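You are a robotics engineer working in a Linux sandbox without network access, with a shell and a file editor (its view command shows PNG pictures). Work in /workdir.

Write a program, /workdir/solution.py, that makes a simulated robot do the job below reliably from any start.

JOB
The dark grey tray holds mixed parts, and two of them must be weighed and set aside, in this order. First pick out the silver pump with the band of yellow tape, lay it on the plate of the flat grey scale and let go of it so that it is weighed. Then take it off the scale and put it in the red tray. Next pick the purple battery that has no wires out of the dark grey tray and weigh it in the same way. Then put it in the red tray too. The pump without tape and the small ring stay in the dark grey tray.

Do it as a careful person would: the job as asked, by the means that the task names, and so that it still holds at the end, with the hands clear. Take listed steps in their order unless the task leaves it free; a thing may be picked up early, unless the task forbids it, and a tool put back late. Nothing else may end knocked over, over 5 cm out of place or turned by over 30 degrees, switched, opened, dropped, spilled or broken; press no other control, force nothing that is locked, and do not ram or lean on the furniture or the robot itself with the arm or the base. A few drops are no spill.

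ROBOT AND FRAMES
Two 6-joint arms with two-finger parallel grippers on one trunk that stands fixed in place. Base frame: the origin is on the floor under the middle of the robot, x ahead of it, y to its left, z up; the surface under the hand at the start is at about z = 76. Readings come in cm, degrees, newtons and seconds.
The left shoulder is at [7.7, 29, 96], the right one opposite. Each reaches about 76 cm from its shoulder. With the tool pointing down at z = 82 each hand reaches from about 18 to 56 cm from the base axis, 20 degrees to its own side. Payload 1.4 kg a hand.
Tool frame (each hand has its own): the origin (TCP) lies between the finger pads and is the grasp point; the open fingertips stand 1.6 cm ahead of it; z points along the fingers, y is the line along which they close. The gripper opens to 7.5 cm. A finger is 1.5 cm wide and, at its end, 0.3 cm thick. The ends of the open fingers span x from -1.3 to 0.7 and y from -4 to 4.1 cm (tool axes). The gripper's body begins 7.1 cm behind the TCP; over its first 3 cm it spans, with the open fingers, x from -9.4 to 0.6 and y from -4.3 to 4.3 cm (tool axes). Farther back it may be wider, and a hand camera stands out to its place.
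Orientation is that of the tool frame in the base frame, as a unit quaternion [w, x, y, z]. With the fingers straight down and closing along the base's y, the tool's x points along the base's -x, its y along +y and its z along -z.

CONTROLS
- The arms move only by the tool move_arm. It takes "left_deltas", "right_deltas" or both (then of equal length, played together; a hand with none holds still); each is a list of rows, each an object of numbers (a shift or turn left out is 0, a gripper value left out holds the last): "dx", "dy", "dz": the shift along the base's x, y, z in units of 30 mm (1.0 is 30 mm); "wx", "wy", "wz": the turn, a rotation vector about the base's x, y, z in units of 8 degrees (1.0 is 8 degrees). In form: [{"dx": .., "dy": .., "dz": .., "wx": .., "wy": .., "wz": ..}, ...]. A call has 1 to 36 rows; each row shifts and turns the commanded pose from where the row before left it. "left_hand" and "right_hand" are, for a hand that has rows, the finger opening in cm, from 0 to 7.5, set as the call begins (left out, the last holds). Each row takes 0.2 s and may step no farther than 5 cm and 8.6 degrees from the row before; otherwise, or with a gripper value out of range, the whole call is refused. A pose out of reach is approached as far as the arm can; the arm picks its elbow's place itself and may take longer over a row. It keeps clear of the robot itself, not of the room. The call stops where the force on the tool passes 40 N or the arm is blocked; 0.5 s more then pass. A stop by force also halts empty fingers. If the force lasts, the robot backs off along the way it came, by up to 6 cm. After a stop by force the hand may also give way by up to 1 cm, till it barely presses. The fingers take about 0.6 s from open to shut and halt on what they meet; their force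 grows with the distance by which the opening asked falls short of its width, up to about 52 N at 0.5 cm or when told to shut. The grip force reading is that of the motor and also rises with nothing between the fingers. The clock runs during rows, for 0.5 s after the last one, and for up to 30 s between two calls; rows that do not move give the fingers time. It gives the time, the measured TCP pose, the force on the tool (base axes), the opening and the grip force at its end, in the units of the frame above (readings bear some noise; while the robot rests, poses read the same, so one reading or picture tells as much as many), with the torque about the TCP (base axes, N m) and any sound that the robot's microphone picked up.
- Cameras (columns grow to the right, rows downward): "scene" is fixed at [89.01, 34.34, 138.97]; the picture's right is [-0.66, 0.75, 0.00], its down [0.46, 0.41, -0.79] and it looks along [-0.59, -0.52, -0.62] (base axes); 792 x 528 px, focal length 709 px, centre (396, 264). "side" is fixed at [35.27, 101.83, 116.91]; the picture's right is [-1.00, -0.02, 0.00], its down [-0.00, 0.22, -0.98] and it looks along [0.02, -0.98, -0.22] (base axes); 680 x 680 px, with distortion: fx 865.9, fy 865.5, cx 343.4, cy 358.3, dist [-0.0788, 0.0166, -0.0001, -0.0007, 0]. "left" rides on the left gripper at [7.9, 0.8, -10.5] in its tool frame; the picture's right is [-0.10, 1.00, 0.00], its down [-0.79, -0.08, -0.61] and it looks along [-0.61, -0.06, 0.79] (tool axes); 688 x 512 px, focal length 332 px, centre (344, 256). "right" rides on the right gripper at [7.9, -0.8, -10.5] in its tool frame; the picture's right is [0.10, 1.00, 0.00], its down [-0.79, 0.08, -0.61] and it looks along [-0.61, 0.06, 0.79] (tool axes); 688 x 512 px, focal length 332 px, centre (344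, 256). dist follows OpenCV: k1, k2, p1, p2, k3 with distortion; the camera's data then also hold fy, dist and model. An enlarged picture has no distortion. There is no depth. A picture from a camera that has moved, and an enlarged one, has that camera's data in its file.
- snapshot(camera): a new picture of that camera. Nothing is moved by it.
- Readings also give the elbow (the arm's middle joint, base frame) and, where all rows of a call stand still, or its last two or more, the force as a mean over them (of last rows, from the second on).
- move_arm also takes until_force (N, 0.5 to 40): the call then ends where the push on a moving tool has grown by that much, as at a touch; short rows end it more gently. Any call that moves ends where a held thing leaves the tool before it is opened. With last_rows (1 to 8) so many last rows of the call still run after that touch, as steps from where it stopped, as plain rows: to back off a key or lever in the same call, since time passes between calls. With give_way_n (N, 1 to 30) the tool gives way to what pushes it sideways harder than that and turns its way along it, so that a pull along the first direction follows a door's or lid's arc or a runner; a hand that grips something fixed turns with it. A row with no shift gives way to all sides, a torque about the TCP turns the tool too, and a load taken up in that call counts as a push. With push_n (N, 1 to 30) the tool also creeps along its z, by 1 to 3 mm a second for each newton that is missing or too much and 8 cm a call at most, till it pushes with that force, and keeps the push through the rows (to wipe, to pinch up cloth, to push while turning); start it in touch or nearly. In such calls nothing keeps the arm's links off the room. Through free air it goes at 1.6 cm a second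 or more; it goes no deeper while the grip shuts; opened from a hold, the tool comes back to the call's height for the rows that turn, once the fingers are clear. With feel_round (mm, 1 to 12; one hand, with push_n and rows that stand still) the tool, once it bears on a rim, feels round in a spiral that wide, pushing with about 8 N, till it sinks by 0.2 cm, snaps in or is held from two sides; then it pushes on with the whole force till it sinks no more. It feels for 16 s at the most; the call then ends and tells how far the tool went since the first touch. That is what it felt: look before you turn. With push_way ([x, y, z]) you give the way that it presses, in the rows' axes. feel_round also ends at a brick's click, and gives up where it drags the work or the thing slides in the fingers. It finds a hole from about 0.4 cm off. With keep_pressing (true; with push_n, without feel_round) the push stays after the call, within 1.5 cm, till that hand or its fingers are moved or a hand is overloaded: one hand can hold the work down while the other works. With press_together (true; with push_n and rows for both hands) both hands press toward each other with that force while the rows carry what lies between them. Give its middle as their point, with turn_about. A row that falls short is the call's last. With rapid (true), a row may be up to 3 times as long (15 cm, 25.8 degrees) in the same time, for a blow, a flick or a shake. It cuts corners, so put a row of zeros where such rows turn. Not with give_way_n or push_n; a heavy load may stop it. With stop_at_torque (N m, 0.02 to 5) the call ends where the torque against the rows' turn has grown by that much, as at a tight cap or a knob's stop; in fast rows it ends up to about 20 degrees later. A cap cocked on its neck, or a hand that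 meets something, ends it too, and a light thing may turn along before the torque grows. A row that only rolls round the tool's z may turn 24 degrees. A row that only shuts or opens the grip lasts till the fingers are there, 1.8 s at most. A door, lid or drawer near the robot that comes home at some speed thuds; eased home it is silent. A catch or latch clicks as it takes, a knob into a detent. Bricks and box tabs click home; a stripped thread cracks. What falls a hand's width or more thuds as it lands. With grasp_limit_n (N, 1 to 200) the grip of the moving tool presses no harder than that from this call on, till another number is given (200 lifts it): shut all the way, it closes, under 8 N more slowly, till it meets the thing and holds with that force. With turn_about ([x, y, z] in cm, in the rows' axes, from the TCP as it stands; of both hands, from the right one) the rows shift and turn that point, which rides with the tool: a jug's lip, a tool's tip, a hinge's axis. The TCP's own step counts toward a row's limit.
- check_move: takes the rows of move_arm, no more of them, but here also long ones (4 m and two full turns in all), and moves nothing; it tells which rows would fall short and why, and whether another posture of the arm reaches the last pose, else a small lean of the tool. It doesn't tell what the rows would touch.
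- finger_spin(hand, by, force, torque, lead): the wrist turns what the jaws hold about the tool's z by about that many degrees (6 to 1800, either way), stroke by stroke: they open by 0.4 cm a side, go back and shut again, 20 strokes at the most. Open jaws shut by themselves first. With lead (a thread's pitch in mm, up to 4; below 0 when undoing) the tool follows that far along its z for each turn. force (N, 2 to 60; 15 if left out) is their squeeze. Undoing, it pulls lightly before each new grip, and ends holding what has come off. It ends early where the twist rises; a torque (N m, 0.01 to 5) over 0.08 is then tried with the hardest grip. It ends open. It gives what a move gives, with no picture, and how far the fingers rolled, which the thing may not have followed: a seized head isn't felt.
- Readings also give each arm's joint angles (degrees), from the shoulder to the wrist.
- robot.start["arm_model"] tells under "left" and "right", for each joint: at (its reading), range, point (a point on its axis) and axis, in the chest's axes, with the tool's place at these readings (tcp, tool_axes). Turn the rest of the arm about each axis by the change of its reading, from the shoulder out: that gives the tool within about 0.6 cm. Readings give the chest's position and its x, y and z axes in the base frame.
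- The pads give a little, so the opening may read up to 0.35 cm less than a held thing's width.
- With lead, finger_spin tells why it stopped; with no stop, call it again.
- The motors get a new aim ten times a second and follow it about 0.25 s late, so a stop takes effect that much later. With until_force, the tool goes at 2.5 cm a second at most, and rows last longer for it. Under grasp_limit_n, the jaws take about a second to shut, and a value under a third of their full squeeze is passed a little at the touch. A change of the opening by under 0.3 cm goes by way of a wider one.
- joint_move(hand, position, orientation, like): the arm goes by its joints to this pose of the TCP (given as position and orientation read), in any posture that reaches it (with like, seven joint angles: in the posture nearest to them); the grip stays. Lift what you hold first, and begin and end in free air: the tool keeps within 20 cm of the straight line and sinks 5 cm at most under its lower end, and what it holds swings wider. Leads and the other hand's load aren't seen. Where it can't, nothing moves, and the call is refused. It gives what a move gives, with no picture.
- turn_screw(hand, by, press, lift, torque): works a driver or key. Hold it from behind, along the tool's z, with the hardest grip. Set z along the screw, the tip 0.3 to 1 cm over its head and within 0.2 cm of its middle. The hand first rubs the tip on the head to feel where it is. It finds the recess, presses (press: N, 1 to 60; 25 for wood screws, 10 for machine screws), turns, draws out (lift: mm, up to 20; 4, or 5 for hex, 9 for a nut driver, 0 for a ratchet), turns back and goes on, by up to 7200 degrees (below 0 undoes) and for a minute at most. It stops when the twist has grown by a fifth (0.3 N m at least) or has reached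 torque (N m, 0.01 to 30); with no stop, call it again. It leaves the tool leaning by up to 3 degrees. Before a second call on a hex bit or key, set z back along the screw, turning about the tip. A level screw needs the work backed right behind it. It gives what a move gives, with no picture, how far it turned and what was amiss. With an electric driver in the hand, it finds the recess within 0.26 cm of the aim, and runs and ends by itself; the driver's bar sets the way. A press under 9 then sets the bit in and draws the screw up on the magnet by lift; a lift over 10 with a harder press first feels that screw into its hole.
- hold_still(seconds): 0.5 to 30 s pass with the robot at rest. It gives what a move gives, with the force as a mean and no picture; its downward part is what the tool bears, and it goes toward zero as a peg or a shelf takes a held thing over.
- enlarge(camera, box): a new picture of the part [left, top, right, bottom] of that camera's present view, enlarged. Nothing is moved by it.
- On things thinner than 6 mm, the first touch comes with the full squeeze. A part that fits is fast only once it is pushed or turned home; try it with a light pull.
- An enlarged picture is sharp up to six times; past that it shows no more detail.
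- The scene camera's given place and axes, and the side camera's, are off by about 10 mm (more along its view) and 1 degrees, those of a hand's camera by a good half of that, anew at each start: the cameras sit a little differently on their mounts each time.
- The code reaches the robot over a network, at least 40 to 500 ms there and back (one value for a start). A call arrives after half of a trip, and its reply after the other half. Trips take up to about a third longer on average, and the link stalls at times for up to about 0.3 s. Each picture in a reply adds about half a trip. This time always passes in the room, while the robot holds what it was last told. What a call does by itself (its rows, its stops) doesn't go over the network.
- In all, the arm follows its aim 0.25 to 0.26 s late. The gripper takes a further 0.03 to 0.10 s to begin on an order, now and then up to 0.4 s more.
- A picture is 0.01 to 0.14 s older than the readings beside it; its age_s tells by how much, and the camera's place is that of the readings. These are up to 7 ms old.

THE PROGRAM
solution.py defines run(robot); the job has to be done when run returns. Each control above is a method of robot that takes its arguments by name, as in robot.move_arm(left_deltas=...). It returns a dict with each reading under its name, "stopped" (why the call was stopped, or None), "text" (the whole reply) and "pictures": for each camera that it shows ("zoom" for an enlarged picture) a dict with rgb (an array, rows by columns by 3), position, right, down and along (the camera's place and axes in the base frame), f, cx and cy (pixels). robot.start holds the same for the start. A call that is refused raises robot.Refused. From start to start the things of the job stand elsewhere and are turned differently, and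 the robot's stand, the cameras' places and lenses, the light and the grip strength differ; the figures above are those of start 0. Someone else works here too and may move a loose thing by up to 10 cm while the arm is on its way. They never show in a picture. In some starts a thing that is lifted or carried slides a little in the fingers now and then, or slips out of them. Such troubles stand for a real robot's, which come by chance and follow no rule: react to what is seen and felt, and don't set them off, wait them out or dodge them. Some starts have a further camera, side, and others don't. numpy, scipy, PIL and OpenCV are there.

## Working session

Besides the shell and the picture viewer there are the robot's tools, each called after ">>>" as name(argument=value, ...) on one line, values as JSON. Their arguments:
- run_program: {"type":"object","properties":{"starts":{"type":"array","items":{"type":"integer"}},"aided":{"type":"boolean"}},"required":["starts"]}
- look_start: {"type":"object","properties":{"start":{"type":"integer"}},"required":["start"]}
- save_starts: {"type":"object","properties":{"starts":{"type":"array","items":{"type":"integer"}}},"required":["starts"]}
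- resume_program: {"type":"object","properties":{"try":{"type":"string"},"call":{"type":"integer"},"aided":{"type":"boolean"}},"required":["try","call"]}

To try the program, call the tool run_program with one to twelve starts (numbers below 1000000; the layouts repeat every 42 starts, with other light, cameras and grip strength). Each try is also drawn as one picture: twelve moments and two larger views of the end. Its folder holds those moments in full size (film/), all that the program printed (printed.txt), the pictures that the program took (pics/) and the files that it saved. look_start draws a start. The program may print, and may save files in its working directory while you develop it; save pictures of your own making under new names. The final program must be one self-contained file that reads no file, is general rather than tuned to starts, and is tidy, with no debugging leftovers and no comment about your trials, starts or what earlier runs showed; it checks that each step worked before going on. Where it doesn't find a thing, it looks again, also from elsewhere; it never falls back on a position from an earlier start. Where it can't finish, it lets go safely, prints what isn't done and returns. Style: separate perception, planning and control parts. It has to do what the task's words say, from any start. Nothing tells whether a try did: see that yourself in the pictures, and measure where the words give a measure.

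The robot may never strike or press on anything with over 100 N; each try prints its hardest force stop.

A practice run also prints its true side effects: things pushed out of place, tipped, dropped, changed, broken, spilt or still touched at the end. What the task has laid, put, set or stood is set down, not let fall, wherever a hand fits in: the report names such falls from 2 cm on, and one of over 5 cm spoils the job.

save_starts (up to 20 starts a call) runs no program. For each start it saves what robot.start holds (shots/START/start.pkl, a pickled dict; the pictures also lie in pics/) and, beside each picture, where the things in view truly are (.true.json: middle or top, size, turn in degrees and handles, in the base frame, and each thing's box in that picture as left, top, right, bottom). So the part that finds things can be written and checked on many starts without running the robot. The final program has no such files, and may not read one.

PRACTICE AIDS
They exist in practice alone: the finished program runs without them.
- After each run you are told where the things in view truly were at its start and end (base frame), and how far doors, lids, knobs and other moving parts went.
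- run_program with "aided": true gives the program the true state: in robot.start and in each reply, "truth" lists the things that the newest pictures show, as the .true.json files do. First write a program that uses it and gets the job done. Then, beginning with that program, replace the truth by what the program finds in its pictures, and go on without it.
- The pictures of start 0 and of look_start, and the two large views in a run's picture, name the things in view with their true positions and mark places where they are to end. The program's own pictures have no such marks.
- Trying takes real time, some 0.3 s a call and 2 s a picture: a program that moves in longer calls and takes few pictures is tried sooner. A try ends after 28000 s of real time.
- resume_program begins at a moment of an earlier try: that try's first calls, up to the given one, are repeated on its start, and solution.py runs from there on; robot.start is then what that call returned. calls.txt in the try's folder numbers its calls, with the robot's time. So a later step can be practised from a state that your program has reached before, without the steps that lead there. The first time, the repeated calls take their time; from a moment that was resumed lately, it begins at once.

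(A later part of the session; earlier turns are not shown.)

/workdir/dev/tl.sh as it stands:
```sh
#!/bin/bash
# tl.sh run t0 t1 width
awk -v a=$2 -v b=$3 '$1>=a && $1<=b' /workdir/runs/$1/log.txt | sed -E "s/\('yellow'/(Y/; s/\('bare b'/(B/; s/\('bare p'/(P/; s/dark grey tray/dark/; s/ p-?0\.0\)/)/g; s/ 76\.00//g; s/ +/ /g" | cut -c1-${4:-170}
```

View /tmp/a.png

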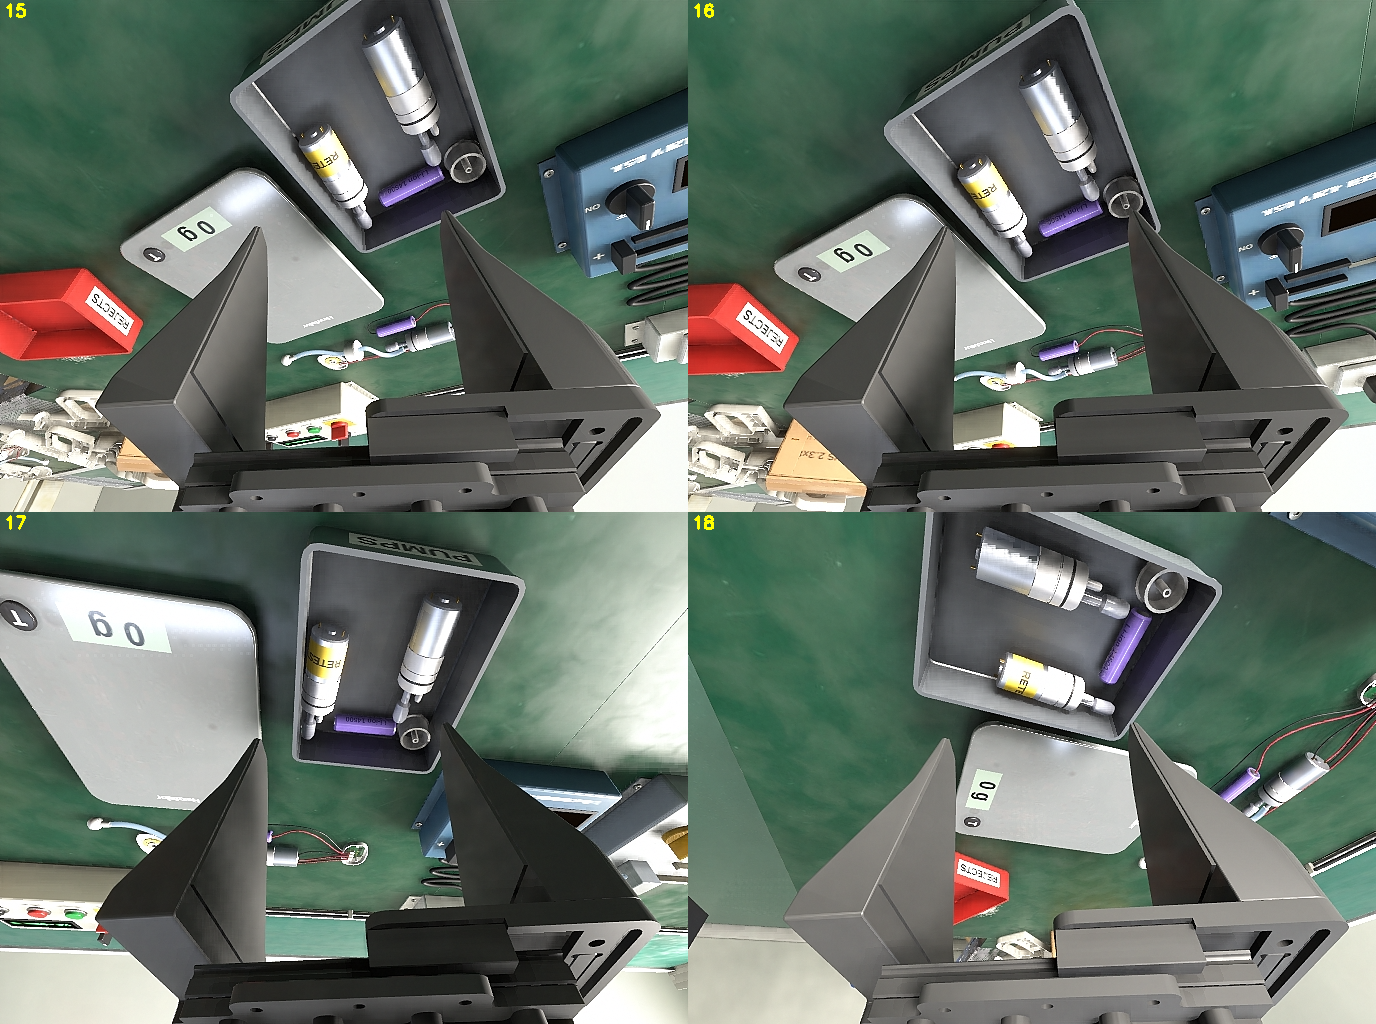

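```bash
cd /workdir/dev; grep "detect_part\| look_at\|  detect " ../runs/025_start45/log.txt | sed -n 14,42p | cut -c1-170; for r in 46 64 42; do echo == $r; grep "WATCH" -B1 ../runs/025_start$r/log.txt | grep " w[4-7]\.[0-9]* g[2-9][0-9]" | head -3 | cut -c1-170; done
```

```text
  27.8   detect pic6 scale True 98/99/89 76/81/56 44/71/79 (57.83 -4.32 76.00 y0.1 p0.0) TRUE (58.00 -5.00 76.00 y0.0 p0.0) err [ 0.    0.   -0.31 -0.13  3.28  0.  ] 2.0s
  27.8 > look_at [50.31 12.28 76.  ] 24.0 0
  37.2   detect pic7 dark grey tray True 90/95/93 52/70/75 57/47/52 (50.09 11.80 76.00 y0.7 p0.0) TRUE (50.00 12.00 76.00 y0.0 p0.0) err [ 0.    0.   -0.07 -0.28  0.92  0
  37.2 > look_at [50.09 11.8  76.  ] 24.0 0
  41.0   detect pic8 dark grey tray True 90/94/92 47/48/51 50/66/74 (50.05 11.67 76.00 y0.5 p0.0) TRUE (50.00 12.00 76.00 y0.0 p0.0) err [ 0.    0.   -0.14 -0.16  0.98  0
  41.0   detect_part pic8 taped pump 72/73/100 41/70/96 75/74/100 ('dark grey tray', '(-1.43 -2.42 1.50 y-5.7 p-0.0)', 'TRUE (-1.29 -2.41 1.50 y-4.0 p0.0)') 0.8s
 103.8 > look_at [49.78  9.16] 24.0 0
 112.6   detect_part pic15 taped pump 71/68/100 40/68/63 72/68/100 ('dark grey tray', '(0.89 -4.10 1.50 y-3.5 p-0.1)', 'TRUE (0.91 -4.01 1.50 y-4.0 p0.0)') 0.7s
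 112.6 > look_at [50.   11.85 76.  ] 24.0 0
 116.5   detect pic16 dark grey tray True 91/93/93 96/89/94 47/48/57 (50.14 11.95 76.00 y0.9 p0.0) TRUE (50.00 12.00 76.00 y0.0 p0.0) err [ 0.    0.   -0.14 -0.16  1.08  
 116.5   detect_part pic16 taped pump 69/67/100 66/46/100 69/65/100 0.7s
 116.5 > look_at [49.78  9.16] 24.0 40
 121.6   detect_part pic17 taped pump 67/72/100 49/72/51 66/72/100 36/69/82 33/73/85 37/74/100 ('dark grey tray', '(0.83 -3.98 1.50 y-3.7 p-0.0)', 'TRUE (0.91 -4.01 1.50 
 121.6 > look_at [49.78  9.16] 24.0 -40
 127.9   detect_part pic18 taped pump 77/71/100 43/61/100 76/72/100 ('dark grey tray', '(0.85 -3.86 1.50 y-4.1 p-0.1)', 'TRUE (0.91 -4.01 1.50 y-4.0 p0.0)') 0.7s
 127.9 > look_at [41.78  0.16] 24.0 0
 131.9   detect_part pic19 taped pump 73/73/100 37/74/100 75/73/100 ('dark grey tray', '(0.86 -3.87 1.50 y-3.2 p-0.1)', 'TRUE (0.91 -4.01 1.50 y-4.0 p0.0)') 0.7s
 131.9 > look_at [41.78 18.16] 24.0 0
 136.8   detect_part pic20 taped pump 71/68/79 72/47/77 72/68/77 0.7s
 136.8 > look_at [57.78  0.16] 24.0 0
 141.9   detect_part pic21 taped pump  0.0s
 141.9 > look_at [57.78 18.16] 24.0 0
 146.1   detect_part pic22 taped pump 76/73/100 41/66/80 80/75/100 ('dark grey tray', '(0.62 -3.88 1.51 y-2.7 p0.1)', 'TRUE (0.91 -4.01 1.50 y-4.0 p0.0)') 0.8s
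 146.1 > look_at [50.5  11.87 76.  ] 24.0 0
 149.8   detect pic23 dark grey tray True 96/92/91 96/89/91 63/43/52 (50.08 11.77 76.00 y0.6 p0.0) TRUE (50.00 12.00 76.00 y0.0 p0.0) err [ 0.    0.   -0.14  0.02  1.05  
 149.8   detect_part pic23 taped pump 72/67/100 72/48/100 67/66/100 0.7s
 149.8 > look_at [58.46 -4.65 76.  ] 30.0 0
 154.6   detect pic24 scale True 98/100/91 64/69/70 65/59/46 (58.08 -5.08 76.00 y1.0 p0.0) TRUE (58.00 -5.00 76.00 y0.0 p0.0) err [ 0.    0.   -0.27  0.68  0.98  0.  ] 1.
 154.6   detect_part pic24 taped pump  0.0s
== 46
 140.0 #100 r 5 [45.92 -0.51 79.34 yaw88.6 roll-0.6 pitch25.5] lag [ 0.48 -0.03  0.81  0.31 -0.84 -0.14] w5.90 g30 F [-2. -2.  2.]
 146.9 #108 r 1 [46.03 -0.46 79.85 yaw88.4 roll-1.0 pitch25.9] lag [-0.14 -0.46 -1.13 -0.98  1.19 -0.34] w5.90 g30 F [ 0.  0. -2.]
 150.7 #111 r 6 [45.93 -1.23 85.44 yaw88.6 roll-0.8 pitch25.4] lag [-0.28 -0.17 -1.26 -1.07  1.03 -0.26] w5.90 g30 F [ 1. -0. -2.]
== 64
 188.2 #116 r 5 [42.83 4.86 79.36 yaw90.8 roll-2.4 pitch26.4] lag [ 0.46  0.07  0.78  0.65 -1.09 -0.31] w6.33 g31 F [1. 1. 3.]
 196.0 #124 r 1 [42.82 4.92 80.10 yaw90.8 roll-2.7 pitch26.8] lag [-0.19 -0.41 -0.93 -0.89  0.78 -0.31] w6.33 g31 F [ 4.  2. -1.]
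 200.1 #127 r 7 [42.82 4.38 85.64 yaw90.6 roll-2.1 pitch26.2] lag [-0.4  -0.3  -1.29 -1.14  1.12 -0.27] w6.33 g32 F [ 0.  0. -2.]
== 42
 291.3 #179 r 5 [52.84 -16.04 79.43 yaw-93.1 roll0.6 pitch-5.2] lag [ 0.2   0.13  0.35  0.12 -0.67  0.05] w6.14 g31 F [4. 0. 2.]
 298.3 #186 r 1 [52.86 -16.16 80.01 yaw-93.1 roll1.0 pitch-5.1] lag [-0.53 -0.12 -1.17 -0.42  1.47  0.03] w6.14 g30 F [-2.  0. -2.]
 302.4 #189 r 6 [52.95 -15.69 85.73 yaw-92.9 roll0.8 pitch-5.0] lag [-0.43 -0.32 -1.29 -0.64  1.39  0.2 ] w6.14 g31 F [ 0. -1. -3.]
```

```bash
cd /workdir/dev; ./tl.sh 025_start46 86 135 190 | grep -v "> nudge" | head -60
```

```text
 86.6 #55 r 7 [44.07 -2.08 89.14 yaw36.8 roll-0.3 pitch10.5] lag [-0.07 0.04 0.24 0.1 -0.56 0.14] w7.43 g0 F [-2. -2. -0.]
 86.6 track pic15 dark True 95/73/91 (45.32 6.67 y-2.1) TRUE (45.00 7.00 y0.0) err [ 0. 0. 0.04 -0.97 -1.36 0. ] 0.7s
 86.6 track pic15 scale True 100/96/42 (52.66 -10.60 y-1.8) TRUE (53.00 -10.00 y0.0) err [ 0. 0. 0.02 -0.98 -1.27 0. ] 0.5s
 86.6 track pic15 red tray False 0/0/0 0.0s
 86.6 detect_part pic15 taped pump 86/99/100 58/86/69 82/99/100 ('bench', '(45.84 -0.49 1.20 y-1.1)', 'TRUE (45.91 -0.20 1.20 y0.0)') 0.8s
 86.6 clutter 3201
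 86.6 PLAN grasp taped pump -> scale ('right', '[-0.00 -0.99 1.90 yaw90.0 roll0.0 pitch25.0]', 'open 7.58', array([ 32.66, 49.75, 77.02, 38.73, 69.42, -53.57])) 2.9s
 94.0 #57 r 8 [45.78 -1.52 85.92 yaw88.9 roll0.5 pitch24.1] lag [-0.04 -0.04 -0.68 -0.88 0.51 0.05] w7.43 g0 F [ 1. 1. -1.]
 94.0 track pic16 dark True 84/61/75 (45.25 6.73 y-1.6) TRUE (45.00 7.00 y0.0) err [ 0. 0. -0.06 -0.51 -2.54 0. ] 0.7s
 94.0 track_part pic16 True 56/98/100 (45.77 -0.11 1.20 y-1.4) TRUE (45.91 -0.20 1.20 y0.0)
 96.7 #59 r 3 [45.90 -1.08 83.89 yaw88.7 roll0.1 pitch24.9] lag [ 0.39 0.04 0.48 -0.26 -0.74 0.15] w7.43 g0 F [-2. -1. 0.]
 96.7 track pic17 dark True 83/61/71 (45.13 6.84 y-1.6) TRUE (45.00 7.00 y0.0) err [ 0. 0. -0.03 -0.41 -2.58 0. ] 0.7s
 96.7 track_part pic17 True 61/92/100 (45.65 -0.19 1.20 y-1.1) TRUE (45.91 -0.20 1.20 y0.0)
 99.7 #61 r 4 [45.55 -1.32 81.15 yaw88.7 roll0.2 pitch24.8] lag [ 0.45 -0.02 0.68 -0.06 -1.16 -0.1 ] w7.43 g0 F [-0. -0. 1.]
 99.7 track pic18 dark True 89/55/51 (45.13 6.84 y-1.5) TRUE (45.00 7.00 y0.0) err [ 0. 0. -0.02 -0.37 -2.58 0. ] 0.7s
 99.7 track_part pic18 True 62/90/100 (45.57 0.58 1.20 y-1.2) TRUE (45.91 -0.20 1.20 y0.0)
 102.1 #63 r 2 [45.35 -0.79 80.90 yaw88.7 roll0.6 pitch24.7] lag [ 0.24 -0.39 0.44 -0.06 -0.45 -0.09] w7.43 g0 F [-4. -4. 1.]
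 102.1 track pic19 dark True 88/55/53 (45.02 6.95 y-1.5) TRUE (45.00 7.00 y0.0) err [ 0. 0. -0.05 -0.34 -2.56 0. ] 0.7s
 102.1 track_part pic19 True 47/90/100 (45.46 0.70 1.20 y-1.0) TRUE (45.91 -0.20 1.20 y0.0)
 102.1 > sink [45.45 -0.29 79.81 yaw89.0 roll0.0 pitch25.0] 0.15
 104.4 #65 r 1 [45.44 -0.73 80.55 yaw88.7 roll0.5 pitch24.8] lag [ 0.3 -0.33 0.53 0.01 -0.53 -0.11] w7.43 g0 F [-3. -3. 1.]
 105.4 #66 r 1 [45.55 -0.60 80.45 yaw88.7 roll0.2 pitch25.0] lag [ 0.41 -0.2 0.69 0.19 -0.86 -0.11] w7.43 g0 F [-1. -2. 1.]
 106.3 #67 r 1 [45.60 -0.56 80.18 yaw88.7 roll0.1 pitch25.1] lag [ 0.5 -0.16 0.65 0.26 -0.94 -0.13] w7.43 g0 F [0. 0. 1.]
 107.3 #68 r 1 [45.63 -0.54 80.08 yaw88.7 roll0.1 pitch25.1] lag [ 0.58 -0.14 0.65 0.26 -0.94 -0.13] w7.43 g0 F [-1. -1. 2.]
 108.3 #69 r 1 [45.53 -0.47 80.03 yaw88.7 roll0.2 pitch25.2] lag [ 0.55 -0.07 0.67 0.35 -0.87 -0.11] w7.43 g0 F [ 1. -2. 2.]
 109.2 #70 r 1 [45.37 -0.58 79.70 yaw88.7 roll0.3 pitch24.9] lag [ 0.42 -0.18 0.41 0.11 -0.78 -0.09] w7.43 g0 F [ 2. -1. 1.]
 109.2 track pic20 dark True 83/53/46 (45.04 6.92 y-1.5) TRUE (45.00 7.00 y0.0) err [ 0. 0. -0.07 -0.36 -2.57 0. ] 0.7s
 109.2 track_part pic20 True 46/89/100 (45.45 0.74 1.20 y-1.2) TRUE (45.91 -0.20 1.20 y0.0)
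 109.2 > sink [45.43 -0.24 79.10 yaw88.8 roll0.0 pitch25.0] 0.08
 111.6 #72 r 1 [45.33 -0.60 79.55 yaw88.7 roll0.4 pitch25.0] lag [ 0.36 -0.2 0.47 0.19 -0.71 -0.07] w7.43 g0 F [ 1. -0. 1.]
 112.5 #73 r 1 [45.32 -0.60 79.52 yaw88.7 roll0.4 pitch25.0] lag [ 0.31 -0.2 0.57 0.19 -0.71 -0.07] w7.43 g0 F [-2. -2. 1.]
 113.5 #74 r 1 [45.34 -0.57 79.44 yaw88.7 roll0.3 pitch24.9] lag [ 0.3 -0.17 0.61 0.11 -0.78 -0.09] w7.42 g0 F [-3. -3. 2.]
 114.5 #75 r 1 [45.35 -0.57 79.44 yaw88.7 roll0.3 pitch24.9] lag [ 0.28 -0.17 0.69 0.11 -0.78 -0.09] w7.42 g0 F [-5. -3. 2.]
 115.4 #76 r 1 [45.35 -0.57 79.44 yaw88.7 roll0.3 pitch24.9] lag [ 0.25 -0.17 0.78 0.11 -0.78 -0.09] w7.42 g0 F [-5. -3. 2.]
 116.4 #77 r 1 [45.35 -0.57 79.43 yaw88.7 roll0.3 pitch24.9] lag [ 0.22 -0.17 0.85 0.11 -0.78 -0.09] w7.42 g0 F [-5. -3. 2.]
 117.3 #78 r 1 [45.37 -0.58 79.43 yaw88.7 roll0.5 pitch24.9] lag [ 0.22 -0.18 0.93 0.09 -0.61 -0.13] w7.47 g0 F [-6. -5. 2.]
 118.3 #79 r 1 [45.41 -0.61 79.45 yaw88.7 roll0.5 pitch24.8] lag [ 0.24 -0.21 1.03 0.01 -0.53 -0.11] w7.47 g0 F [-5. -4. 3.]
 119.3 #80 r 1 [45.41 -0.60 79.45 yaw88.7 roll0.5 pitch24.8] lag [ 0.23 -0.2 1.11 0.01 -0.53 -0.11] w7.47 g0 F [-5. -4. 3.]
 120.2 #81 r 1 [45.40 -0.58 79.45 yaw88.7 roll0.5 pitch24.8] lag [ 0.22 -0.18 1.2 0.01 -0.53 -0.11] w7.47 g0 F [-5. -3. 3.]
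 121.2 #82 r 1 [45.43 -0.62 79.44 yaw88.7 roll0.5 pitch24.8] lag [ 0.24 -0.22 1.28 0.01 -0.53 -0.11] w7.47 g0 F [-4. -2. 4.]
 122.2 #83 r 1 [45.41 -0.58 79.43 yaw88.7 roll0.5 pitch24.8] lag [ 0.22 -0.18 1.35 0.01 -0.53 -0.11] w7.47 g0 F [-4. -4. 5.]
 123.1 #84 r 1 [45.42 -0.58 79.43 yaw88.7 roll0.5 pitch24.8] lag [ 0.22 -0.18 1.43 0.01 -0.53 -0.11] w7.47 g0 F [-4. -3. 4.]
 124.1 #85 r 1 [45.41 -0.56 79.42 yaw88.7 roll0.5 pitch24.8] lag [ 0.21 -0.16 1.5 0.01 -0.53 -0.11] w7.47 g0 F [-5. -4. 5.]
 125.1 #86 r 1 [45.44 -0.57 79.41 yaw88.7 roll0.5 pitch24.8] lag [ 0.23 -0.17 1.56 0.01 -0.53 -0.11] w7.47 g0 F [-1. -4. 6.]
 126.0 #87 r 1 [45.44 -0.56 79.40 yaw88.7 roll0.5 pitch24.8] lag [ 0.24 -0.16 1.62 0.01 -0.53 -0.11] w7.47 g0 F [-2. -3. 5.]
 127.0 #88 r 1 [45.44 -0.56 79.37 yaw88.7 roll0.5 pitch24.8] lag [ 0.24 -0.16 1.66 0.01 -0.53 -0.11] w7.47 g0 F [-6. -5. 6.]
 128.0 #89 r 1 [45.45 -0.56 79.36 yaw88.6 roll0.5 pitch24.9] lag [ 0.26 -0.16 1.72 0.11 -0.59 -0.21] w7.47 g0 F [-5. -4. 5.]
 128.9 #90 r 1 [45.45 -0.55 79.36 yaw88.6 roll0.5 pitch24.9] lag [ 0.27 -0.15 1.79 0.11 -0.59 -0.21] w7.47 g0 F [-6. -3. 5.]
 129.9 #91 r 1 [45.48 -0.56 79.35 yaw88.6 roll0.5 pitch24.9] lag [ 0.3 -0.16 1.85 0.11 -0.59 -0.21] w7.47 g0 F [-4. -2. 4.]
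 130.8 #92 r 1 [45.49 -0.54 79.35 yaw88.6 roll0.5 pitch24.9] lag [ 0.33 -0.14 1.92 0.11 -0.59 -0.21] w7.47 g0 F [-2. -2. 6.]
 131.8 #93 r 1 [45.52 -0.53 79.31 yaw88.6 roll0.3 pitch25.1] lag [ 0.38 -0.13 1.95 0.26 -0.75 -0.25] w7.47 g0 F [-1. -2. 6.]
 132.8 #94 r 1 [45.52 -0.50 79.30 yaw88.6 roll0.3 pitch25.1] lag [ 0.42 -0.1 2.01 0.26 -0.75 -0.25] w7.48 g0 F [-3. -3. 7.]
 133.7 #95 r 1 [45.53 -0.51 79.29 yaw88.5 roll0.2 pitch25.0] lag [ 0.46 -0.11 2.07 0.18 -0.83 -0.27] w7.44 g0 F [-0. -1. 7.]
 134.7 #96 r 1 [45.53 -0.50 79.28 yaw88.5 roll0.2 pitch25.0] lag [ 0.5 -0.1 2.13 0.18 -0.83 -0.27] w7.44 g1 F [ 2. -2. 6.]
```

```bash
cd /workdir; ls; wc -l src/*; cat src/10_geometry.py src/20_shapes.py
```

```text
dev
pics
runs
shots
solution.py
src
src_v1
src_v2
src_v3
src_v4
start0
  124 src/10_geometry.py
  178 src/20_shapes.py
  422 src/30_perception.py
  315 src/40_planning.py
  473 src/50_control.py
  102 src/devlog.py
   31 src/droptest.py
 1645 total
"""Weighs the taped pump and then the bare battery, and sets each aside in the red tray.

Perception fits known shapes to the edges and colours in the hand cameras' pictures. Each fit also tells
how far the hand truly is from where its motors say. Planning chooses the hand, the grasp and the spot to
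lay the part on, by reach and clearance. Control moves in short, checked steps and starts a step anew
when a part has been moved or has slipped. Lengths are in cm and angles in degrees.
"""
from collections import namedtuple
from functools import cached_property

import cv2
import numpy as np
from numpy.linalg import inv, norm
from scipy.spatial import cKDTree
from scipy.spatial.transform import Rotation

# ======================================================================================================
# Geometry
# ======================================================================================================

UP = np.array([0.0, 0.0, 1.0])


def turn(vector):
    """Rotation matrix (or a stack of them) for a rotation vector."""
    vector = np.asarray(vector, float)
    return Rotation.from_rotvec(vector.reshape(-1, 3), degrees=True).as_matrix().reshape(vector.shape + (3,))


def turn_vector(matrix):
    return Rotation.from_matrix(matrix.reshape(-1, 3, 3)).as_rotvec(degrees=True).reshape(matrix.shape[:-1])


def unit(vector):
    return vector / np.maximum(norm(vector, axis=-1, keepdims=True), 1e-9)


def ramp(value, low, high):
    return np.clip((value - low) / (high - low), 0, 1)


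def grid(*axes):
    """All combinations of the given values, one to a row."""
    return np.stack(np.meshgrid(*axes, indexing='ij'), -1).reshape(-1, len(axes)).astype(float)


def pose(rotation=np.eye(3), position=(0, 0, 0)):
    """Homogeneous transform (or a stack of them)."""
    rotation, position = np.asarray(rotation, float), np.asarray(position, float)
    result = np.zeros(np.broadcast_shapes(rotation.shape[:-2], position.shape[:-1]) + (4, 4))
    result[..., :3, :3], result[..., :3, 3], result[..., 3, 3] = rotation, position, 1
    return result


def spin(axis, angle):
    """Transform that turns about axis 0, 1 or 2."""
    return pose(turn(np.multiply.outer(angle, np.eye(3)[axis])))


def flat_pose(x, y, z, yaw):
    return pose(position=np.stack(np.broadcast_arrays(x, y, z), -1)) @ spin(2, yaw)


def levelled(transform, z):
    """The pose at height z with the same heading, but neither pitch nor roll."""
    return flat_pose(*transform[:2, 3], z, np.degrees(np.arctan2(transform[1, 0], transform[0, 0])))


def shifted(transform, shift):
    return pose(position=shift) @ transform


def corrected(transform, error):
    """The transform shifted by error[:3] and turned about its own origin by error[3:], in base axes."""
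    return pose(turn(error[..., 3:]) @ transform[..., :3, :3], transform[..., :3, 3] + error[..., :3])


def difference(target, start):
    """The shift and the turn that take one pose to another, as `corrected` uses them."""
    rotation = target[..., :3, :3] @ np.swapaxes(start[..., :3, :3], -1, -2)
    return np.concatenate([target[..., :3, 3] - start[..., :3, 3], turn_vector(rotation)], -1)


def apart(one, other):
    """Distance and angle between two poses."""
    change = difference(one, other)
    return norm(change[:3]), norm(change[3:])


def apply(transform, points):
    return points @ np.swapaxes(transform[..., :3, :3], -1, -2) + transform[..., None, :3, 3]


def trace(corners, step):
    """An outline: evenly spaced points along a polyline, each followed by its direction."""
    corners = np.asarray(corners, float)
    run = np.r_[0, np.cumsum(norm(np.diff(corners, axis=0), axis=1))]
    count = max(2, int(run[-1] / step))
    at = (np.arange(count) + 0.5) * run[-1] / count
    piece = np.searchsorted(run, at) - 1
    along = unit(corners[piece + 1] - corners[piece])
    return np.c_[corners[piece] + along * (at - run[piece])[:, None], along]


def rounded_box(half, radius, z, step=0.5, grow=0.0):
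    """Counterclockwise outline of a level rectangle with round corners."""
    corners = [[sx * (half[0] - radius) + (radius + grow) * np.cos(angle),
                sy * (half[1] - radius) + (radius + grow) * np.sin(angle), z]
               for k, (sx, sy) in enumerate([(1, 1), (-1, 1), (-1, -1), (1, -1)])
               for angle in np.radians(90 * k + np.linspace(0, 90, 7))]
    return trace(corners + corners[:1], step)


def facing(outline, eye):
    """How squarely the wall under each point of a counterclockwise outline faces the eye."""
    return (unit(eye - outline[:, :3]) * np.cross(outline[:, 3:], UP)).sum(1)


def signed_distance(*beyond):
    """Signed distance to a solid, from how far a point lies beyond its faces in square directions."""
    beyond = np.stack(np.broadcast_arrays(*beyond))
    return np.sqrt((np.maximum(beyond, 0) ** 2).sum(0)) + np.minimum(beyond.max(0), 0)


# ======================================================================================================
# Shapes of the things and of the gripper
# ======================================================================================================

BENCH_Z = 76.0
FINGERTIP = 1.6
CAMERA_IN_TOOL = np.array([[7.9, 0.0, -10.5]])
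CAMERA_RADIUS = 2.0
WIDE_OPEN = 7.5
EMPTY_WIDTH = 0.35
NOZZLE_RADIUS = 0.5
# Sections of a finger: z, the x of its back and front edges, and its thickness (tool frame).
FINGER = np.array([(1.6, -0.8, 0.6, 0.3), (-1.2, -3.0, 0.65, 0.72), (-4.9, -6.0, 0.65, 2.35)])


class Bench:
    """The work surface. Like the trays and the scale, it can hold a part."""
    name, floor = 'bench', 0.0
    place = pose(position=[0, 0, BENCH_Z])


class Tray:
    """An open box. Its frame lies in the middle of its foot, with x along its length."""
    half, radius, wall, height, floor = np.array([7.5, 5.75]), 0.8, 0.3, 4.0, 0.3
    viewing_distance = 24.0

    def __init__(self, name, colour):
        self.name, self.colour, self.place = name, colour, None
        self.ground = 'green' if colour == 'grey' else 'not red'
        self.body = 'not green' if colour == 'grey' else 'red'

    def ring(self, grow, z=height, step=0.5):
        return rounded_box(self.half, self.radius, z, step, grow)

    def outline(self, eye):
        foot = self.ring(0, 0, 0.8)
        return np.vstack([self.ring(0), self.ring(-self.wall), foot[facing(foot, eye) > 0.12]])

    def probes(self, eye):
        """Points on both sides of the silhouette, with the colours they should have."""
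        outside = self.ring(0.17, step=0.8)
        return [(self.ring(-0.15, step=0.8)[:, :3], self.body), (outside[facing(outside, eye) < 0, :3], self.ground)]

    def signature(self, eye):
        """Points well inside and well outside, with the colours they should have."""
        outside = self.ring(1.2, step=2.5)
        return [(grid(np.linspace(-6, 6, 5), np.linspace(-4.4, 4.4, 4), [self.height]), self.colour),
                (outside[facing(outside, eye) < 0, :3], self.ground)]

    def distance(self, points, from_inside):
        beyond = np.abs(points[..., :2]) - self.half
        if from_inside:
            return signed_distance(-beyond.max(-1) - self.wall, points[..., 2] - self.height)
        return signed_distance(beyond[..., 0], beyond[..., 1], points[..., 2] - self.height)

    def bears(self, part):
        """Whether the part lies inside, below the rim."""
        axis = apply(part.local, part.axis_points())
        return (np.abs(axis[:, :2]) < self.half).all() and axis[:, 2].max() < self.height


class Scale:
    """A flat plate. Its frame lies in the middle of its foot, with x pointing away from the display."""
    name, half, radius, height, floor = 'scale', np.array([10.98, 8.47]), 1.8, 1.8, 1.8
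    plate_middle, plate_half = np.array([1.8, 0.0]), np.array([7.0, 7.3])
    button = np.array([-8.6, -5.5, 2.0])
    viewing_distance = 30.0

    def __init__(self):
        self.place = None

    def ring(self, grow, step=0.5):
        return rounded_box(self.half, self.radius, self.height - 0.1, step, grow)

    def outline(self, eye):
        return self.ring(0)

    def probes(self, eye):
        return [(self.ring(-0.25, 1)[:, :3], 'not green'), (self.ring(0.25, 1)[:, :3], 'not pale')]

    def signature(self, eye):
        return [(grid(np.linspace(-9, 9, 5), np.linspace(-7, 7, 4), [self.height]), 'pale'),
                (self.ring(1.5, 3)[:, :3], 'not pale')]

    def distance(self, points, from_inside):
        beyond = np.abs(points[..., :2]) - self.half
        return signed_distance(beyond[..., 0], beyond[..., 1], points[..., 2] - self.height)

    def bears(self, part):
        """Whether the part lies wholly on the plate."""
        return (np.abs(apply(part.local, part.axis_points())[:, :2] - self.plate_middle) < self.plate_half - 0.5).all()


class Part:
    """A cylinder with a coloured stretch, and perhaps a nozzle. Its frame lies in the cylinder's middle,
    with x along its axis. Its place is kept relative to whatever it lies in or on."""

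    def __init__(self, name, colour, radius, half, bevel, coloured, seams=(), nozzle=0.0):
        self.name, self.colour, self.radius, self.half, self.bevel = name, colour, radius, half, bevel
        self.coloured, self.seams, self.nozzle = coloured, seams, nozzle
        self.holder = self.local = None

    @property
    def place(self):
        return self.holder.place @ self.local

    def skin(self, xs, angles, grow=0.0):
        """Surface points; angle 0 is the side towards z."""
        x, angle = grid(xs, np.radians(angles)).T
        return np.c_[x, (self.radius + grow) * np.sin(angle), (self.radius + grow) * np.cos(angle)]

    def outline(self, eye):
        """The edges that an eye on the z side sees."""
        edges = [trace(self.skin([0.15 - self.half, self.half - 0.15], [angle]), 0.2) for angle in (-82, 82)]
        edges += [trace(self.skin([x], np.linspace(-60, 60, 9), -0.02), 0.25) for x in self.seams]
        for end in (-1, 1):
            if end * eye[0] - self.half > 0.3 * eye[2] and not (end > 0 and self.nozzle):
                edges.append(trace(self.skin([end * self.half], np.linspace(0, 360, 25), -self.bevel), 0.2))
            else:
                edges.append(trace(self.skin([end * (self.half - self.bevel / 2)], np.linspace(-60, 60, 9), -0.05), 0.15))
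        return np.vstack(edges)

    def probes(self):
        """Points that should have the part's colour, and points round them that should not."""
        low, high = self.coloured
        stretch = np.linspace(low + 0.2, high - 0.2, 7)
        around = [self.skin(stretch, [-85, 85], 0.2), self.skin([high + 0.3, high + 0.7], [-40, 0, 40])]
        if low > -self.half:
            around.append(self.skin([low - 0.3], [-40, 0, 40]))
        on = self.skin(stretch, [-55, -35, -12, 12, 35, 55])
        return [(on, self.colour), (np.vstack(around), 'not ' + self.colour)]

    def lumps(self):
        """Convex pieces that cover the part, as corner points."""
        ring = np.arange(0, 360, 45)
        pieces = [self.skin([-self.half - 0.1, self.half + 0.1], ring, 0.05)]
        return pieces + ([self.skin([self.half, self.half + self.nozzle], ring, -0.25)] if self.nozzle else [])

    def axis_points(self):
        return grid(np.linspace(0.5 * self.radius - self.half, self.half + self.nozzle - self.radius, 6), [0], [0])

    def grip_half(self, hold):
        """Half the width between fingers that hold the part across its middle, or by its ends."""
        return np.where(np.abs(hold[..., 0, 1]) > 0.7, self.half, self.radius)

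    def distance(self, points):
        along = np.maximum(-self.half - points[..., 0], points[..., 0] - self.half - self.nozzle)
        return signed_distance(along, norm(points[..., 1:], axis=-1) - self.radius)


def finger_outline(opening):
    """The fingers' edges as the hand's camera sees them."""
    edges = [([(0.6, 0.25, 1.5), (0.64, 0.71, -1.22), (0.65, 1.54, -3.2)], 0.2),
             ([(0.57, 0.08, 1.55), (0.57, 0.24, 1.55)], 0.03),
             ([(0.45, 0.02, 1.6), (-0.55, 0.02, 1.6)], 0.15),
             ([(-1.56, 0.09, 1.0), (-3.99, 0.09, -2.8)], 0.25)]
    return np.vstack([trace((np.array(corners) + [0, opening / 2, 0]) * [1, side, 1], step)
                      for corners, step in edges for side in (1, -1)])


def gripper_lumps(opening):
    """Convex pieces that cover the gripper, as corner points in the tool frame."""
    sections = [grid([back, front], [0, thick], [z]) for z, back, front, thick in FINGER]
    pieces = [np.vstack(sections[:2]), np.vstack(sections[1:]), grid([0.7, -9.4], [0, 2.6], [-4.9, -7.1])]
    half = max(4.4, opening / 2 + 2.6)
    return ([(piece + [0, opening / 2, 0]) * [1, side, 1] for piece in pieces for side in (1, -1)]
            + [grid([0.7, -9.4], [-half, half], [-5.6, -9])])


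def finger_skin(side):
    """Points on the outer face of a finger whose inner face lies at y = 0."""
    points = []
    for z in (1.6, 0.8, 0, -0.8, -1.6, -2.2, -2.9, -3.8, -4.9):
        back, front, thick = [np.interp(-z, -FINGER[:, 0], FINGER[:, k]) for k in (1, 2, 3)]
        points += [(x, side * thick, z) for x in np.linspace(back, front, 4)]
    return np.array(points + [(-9.4, side * 2.4, -4.9)])
```

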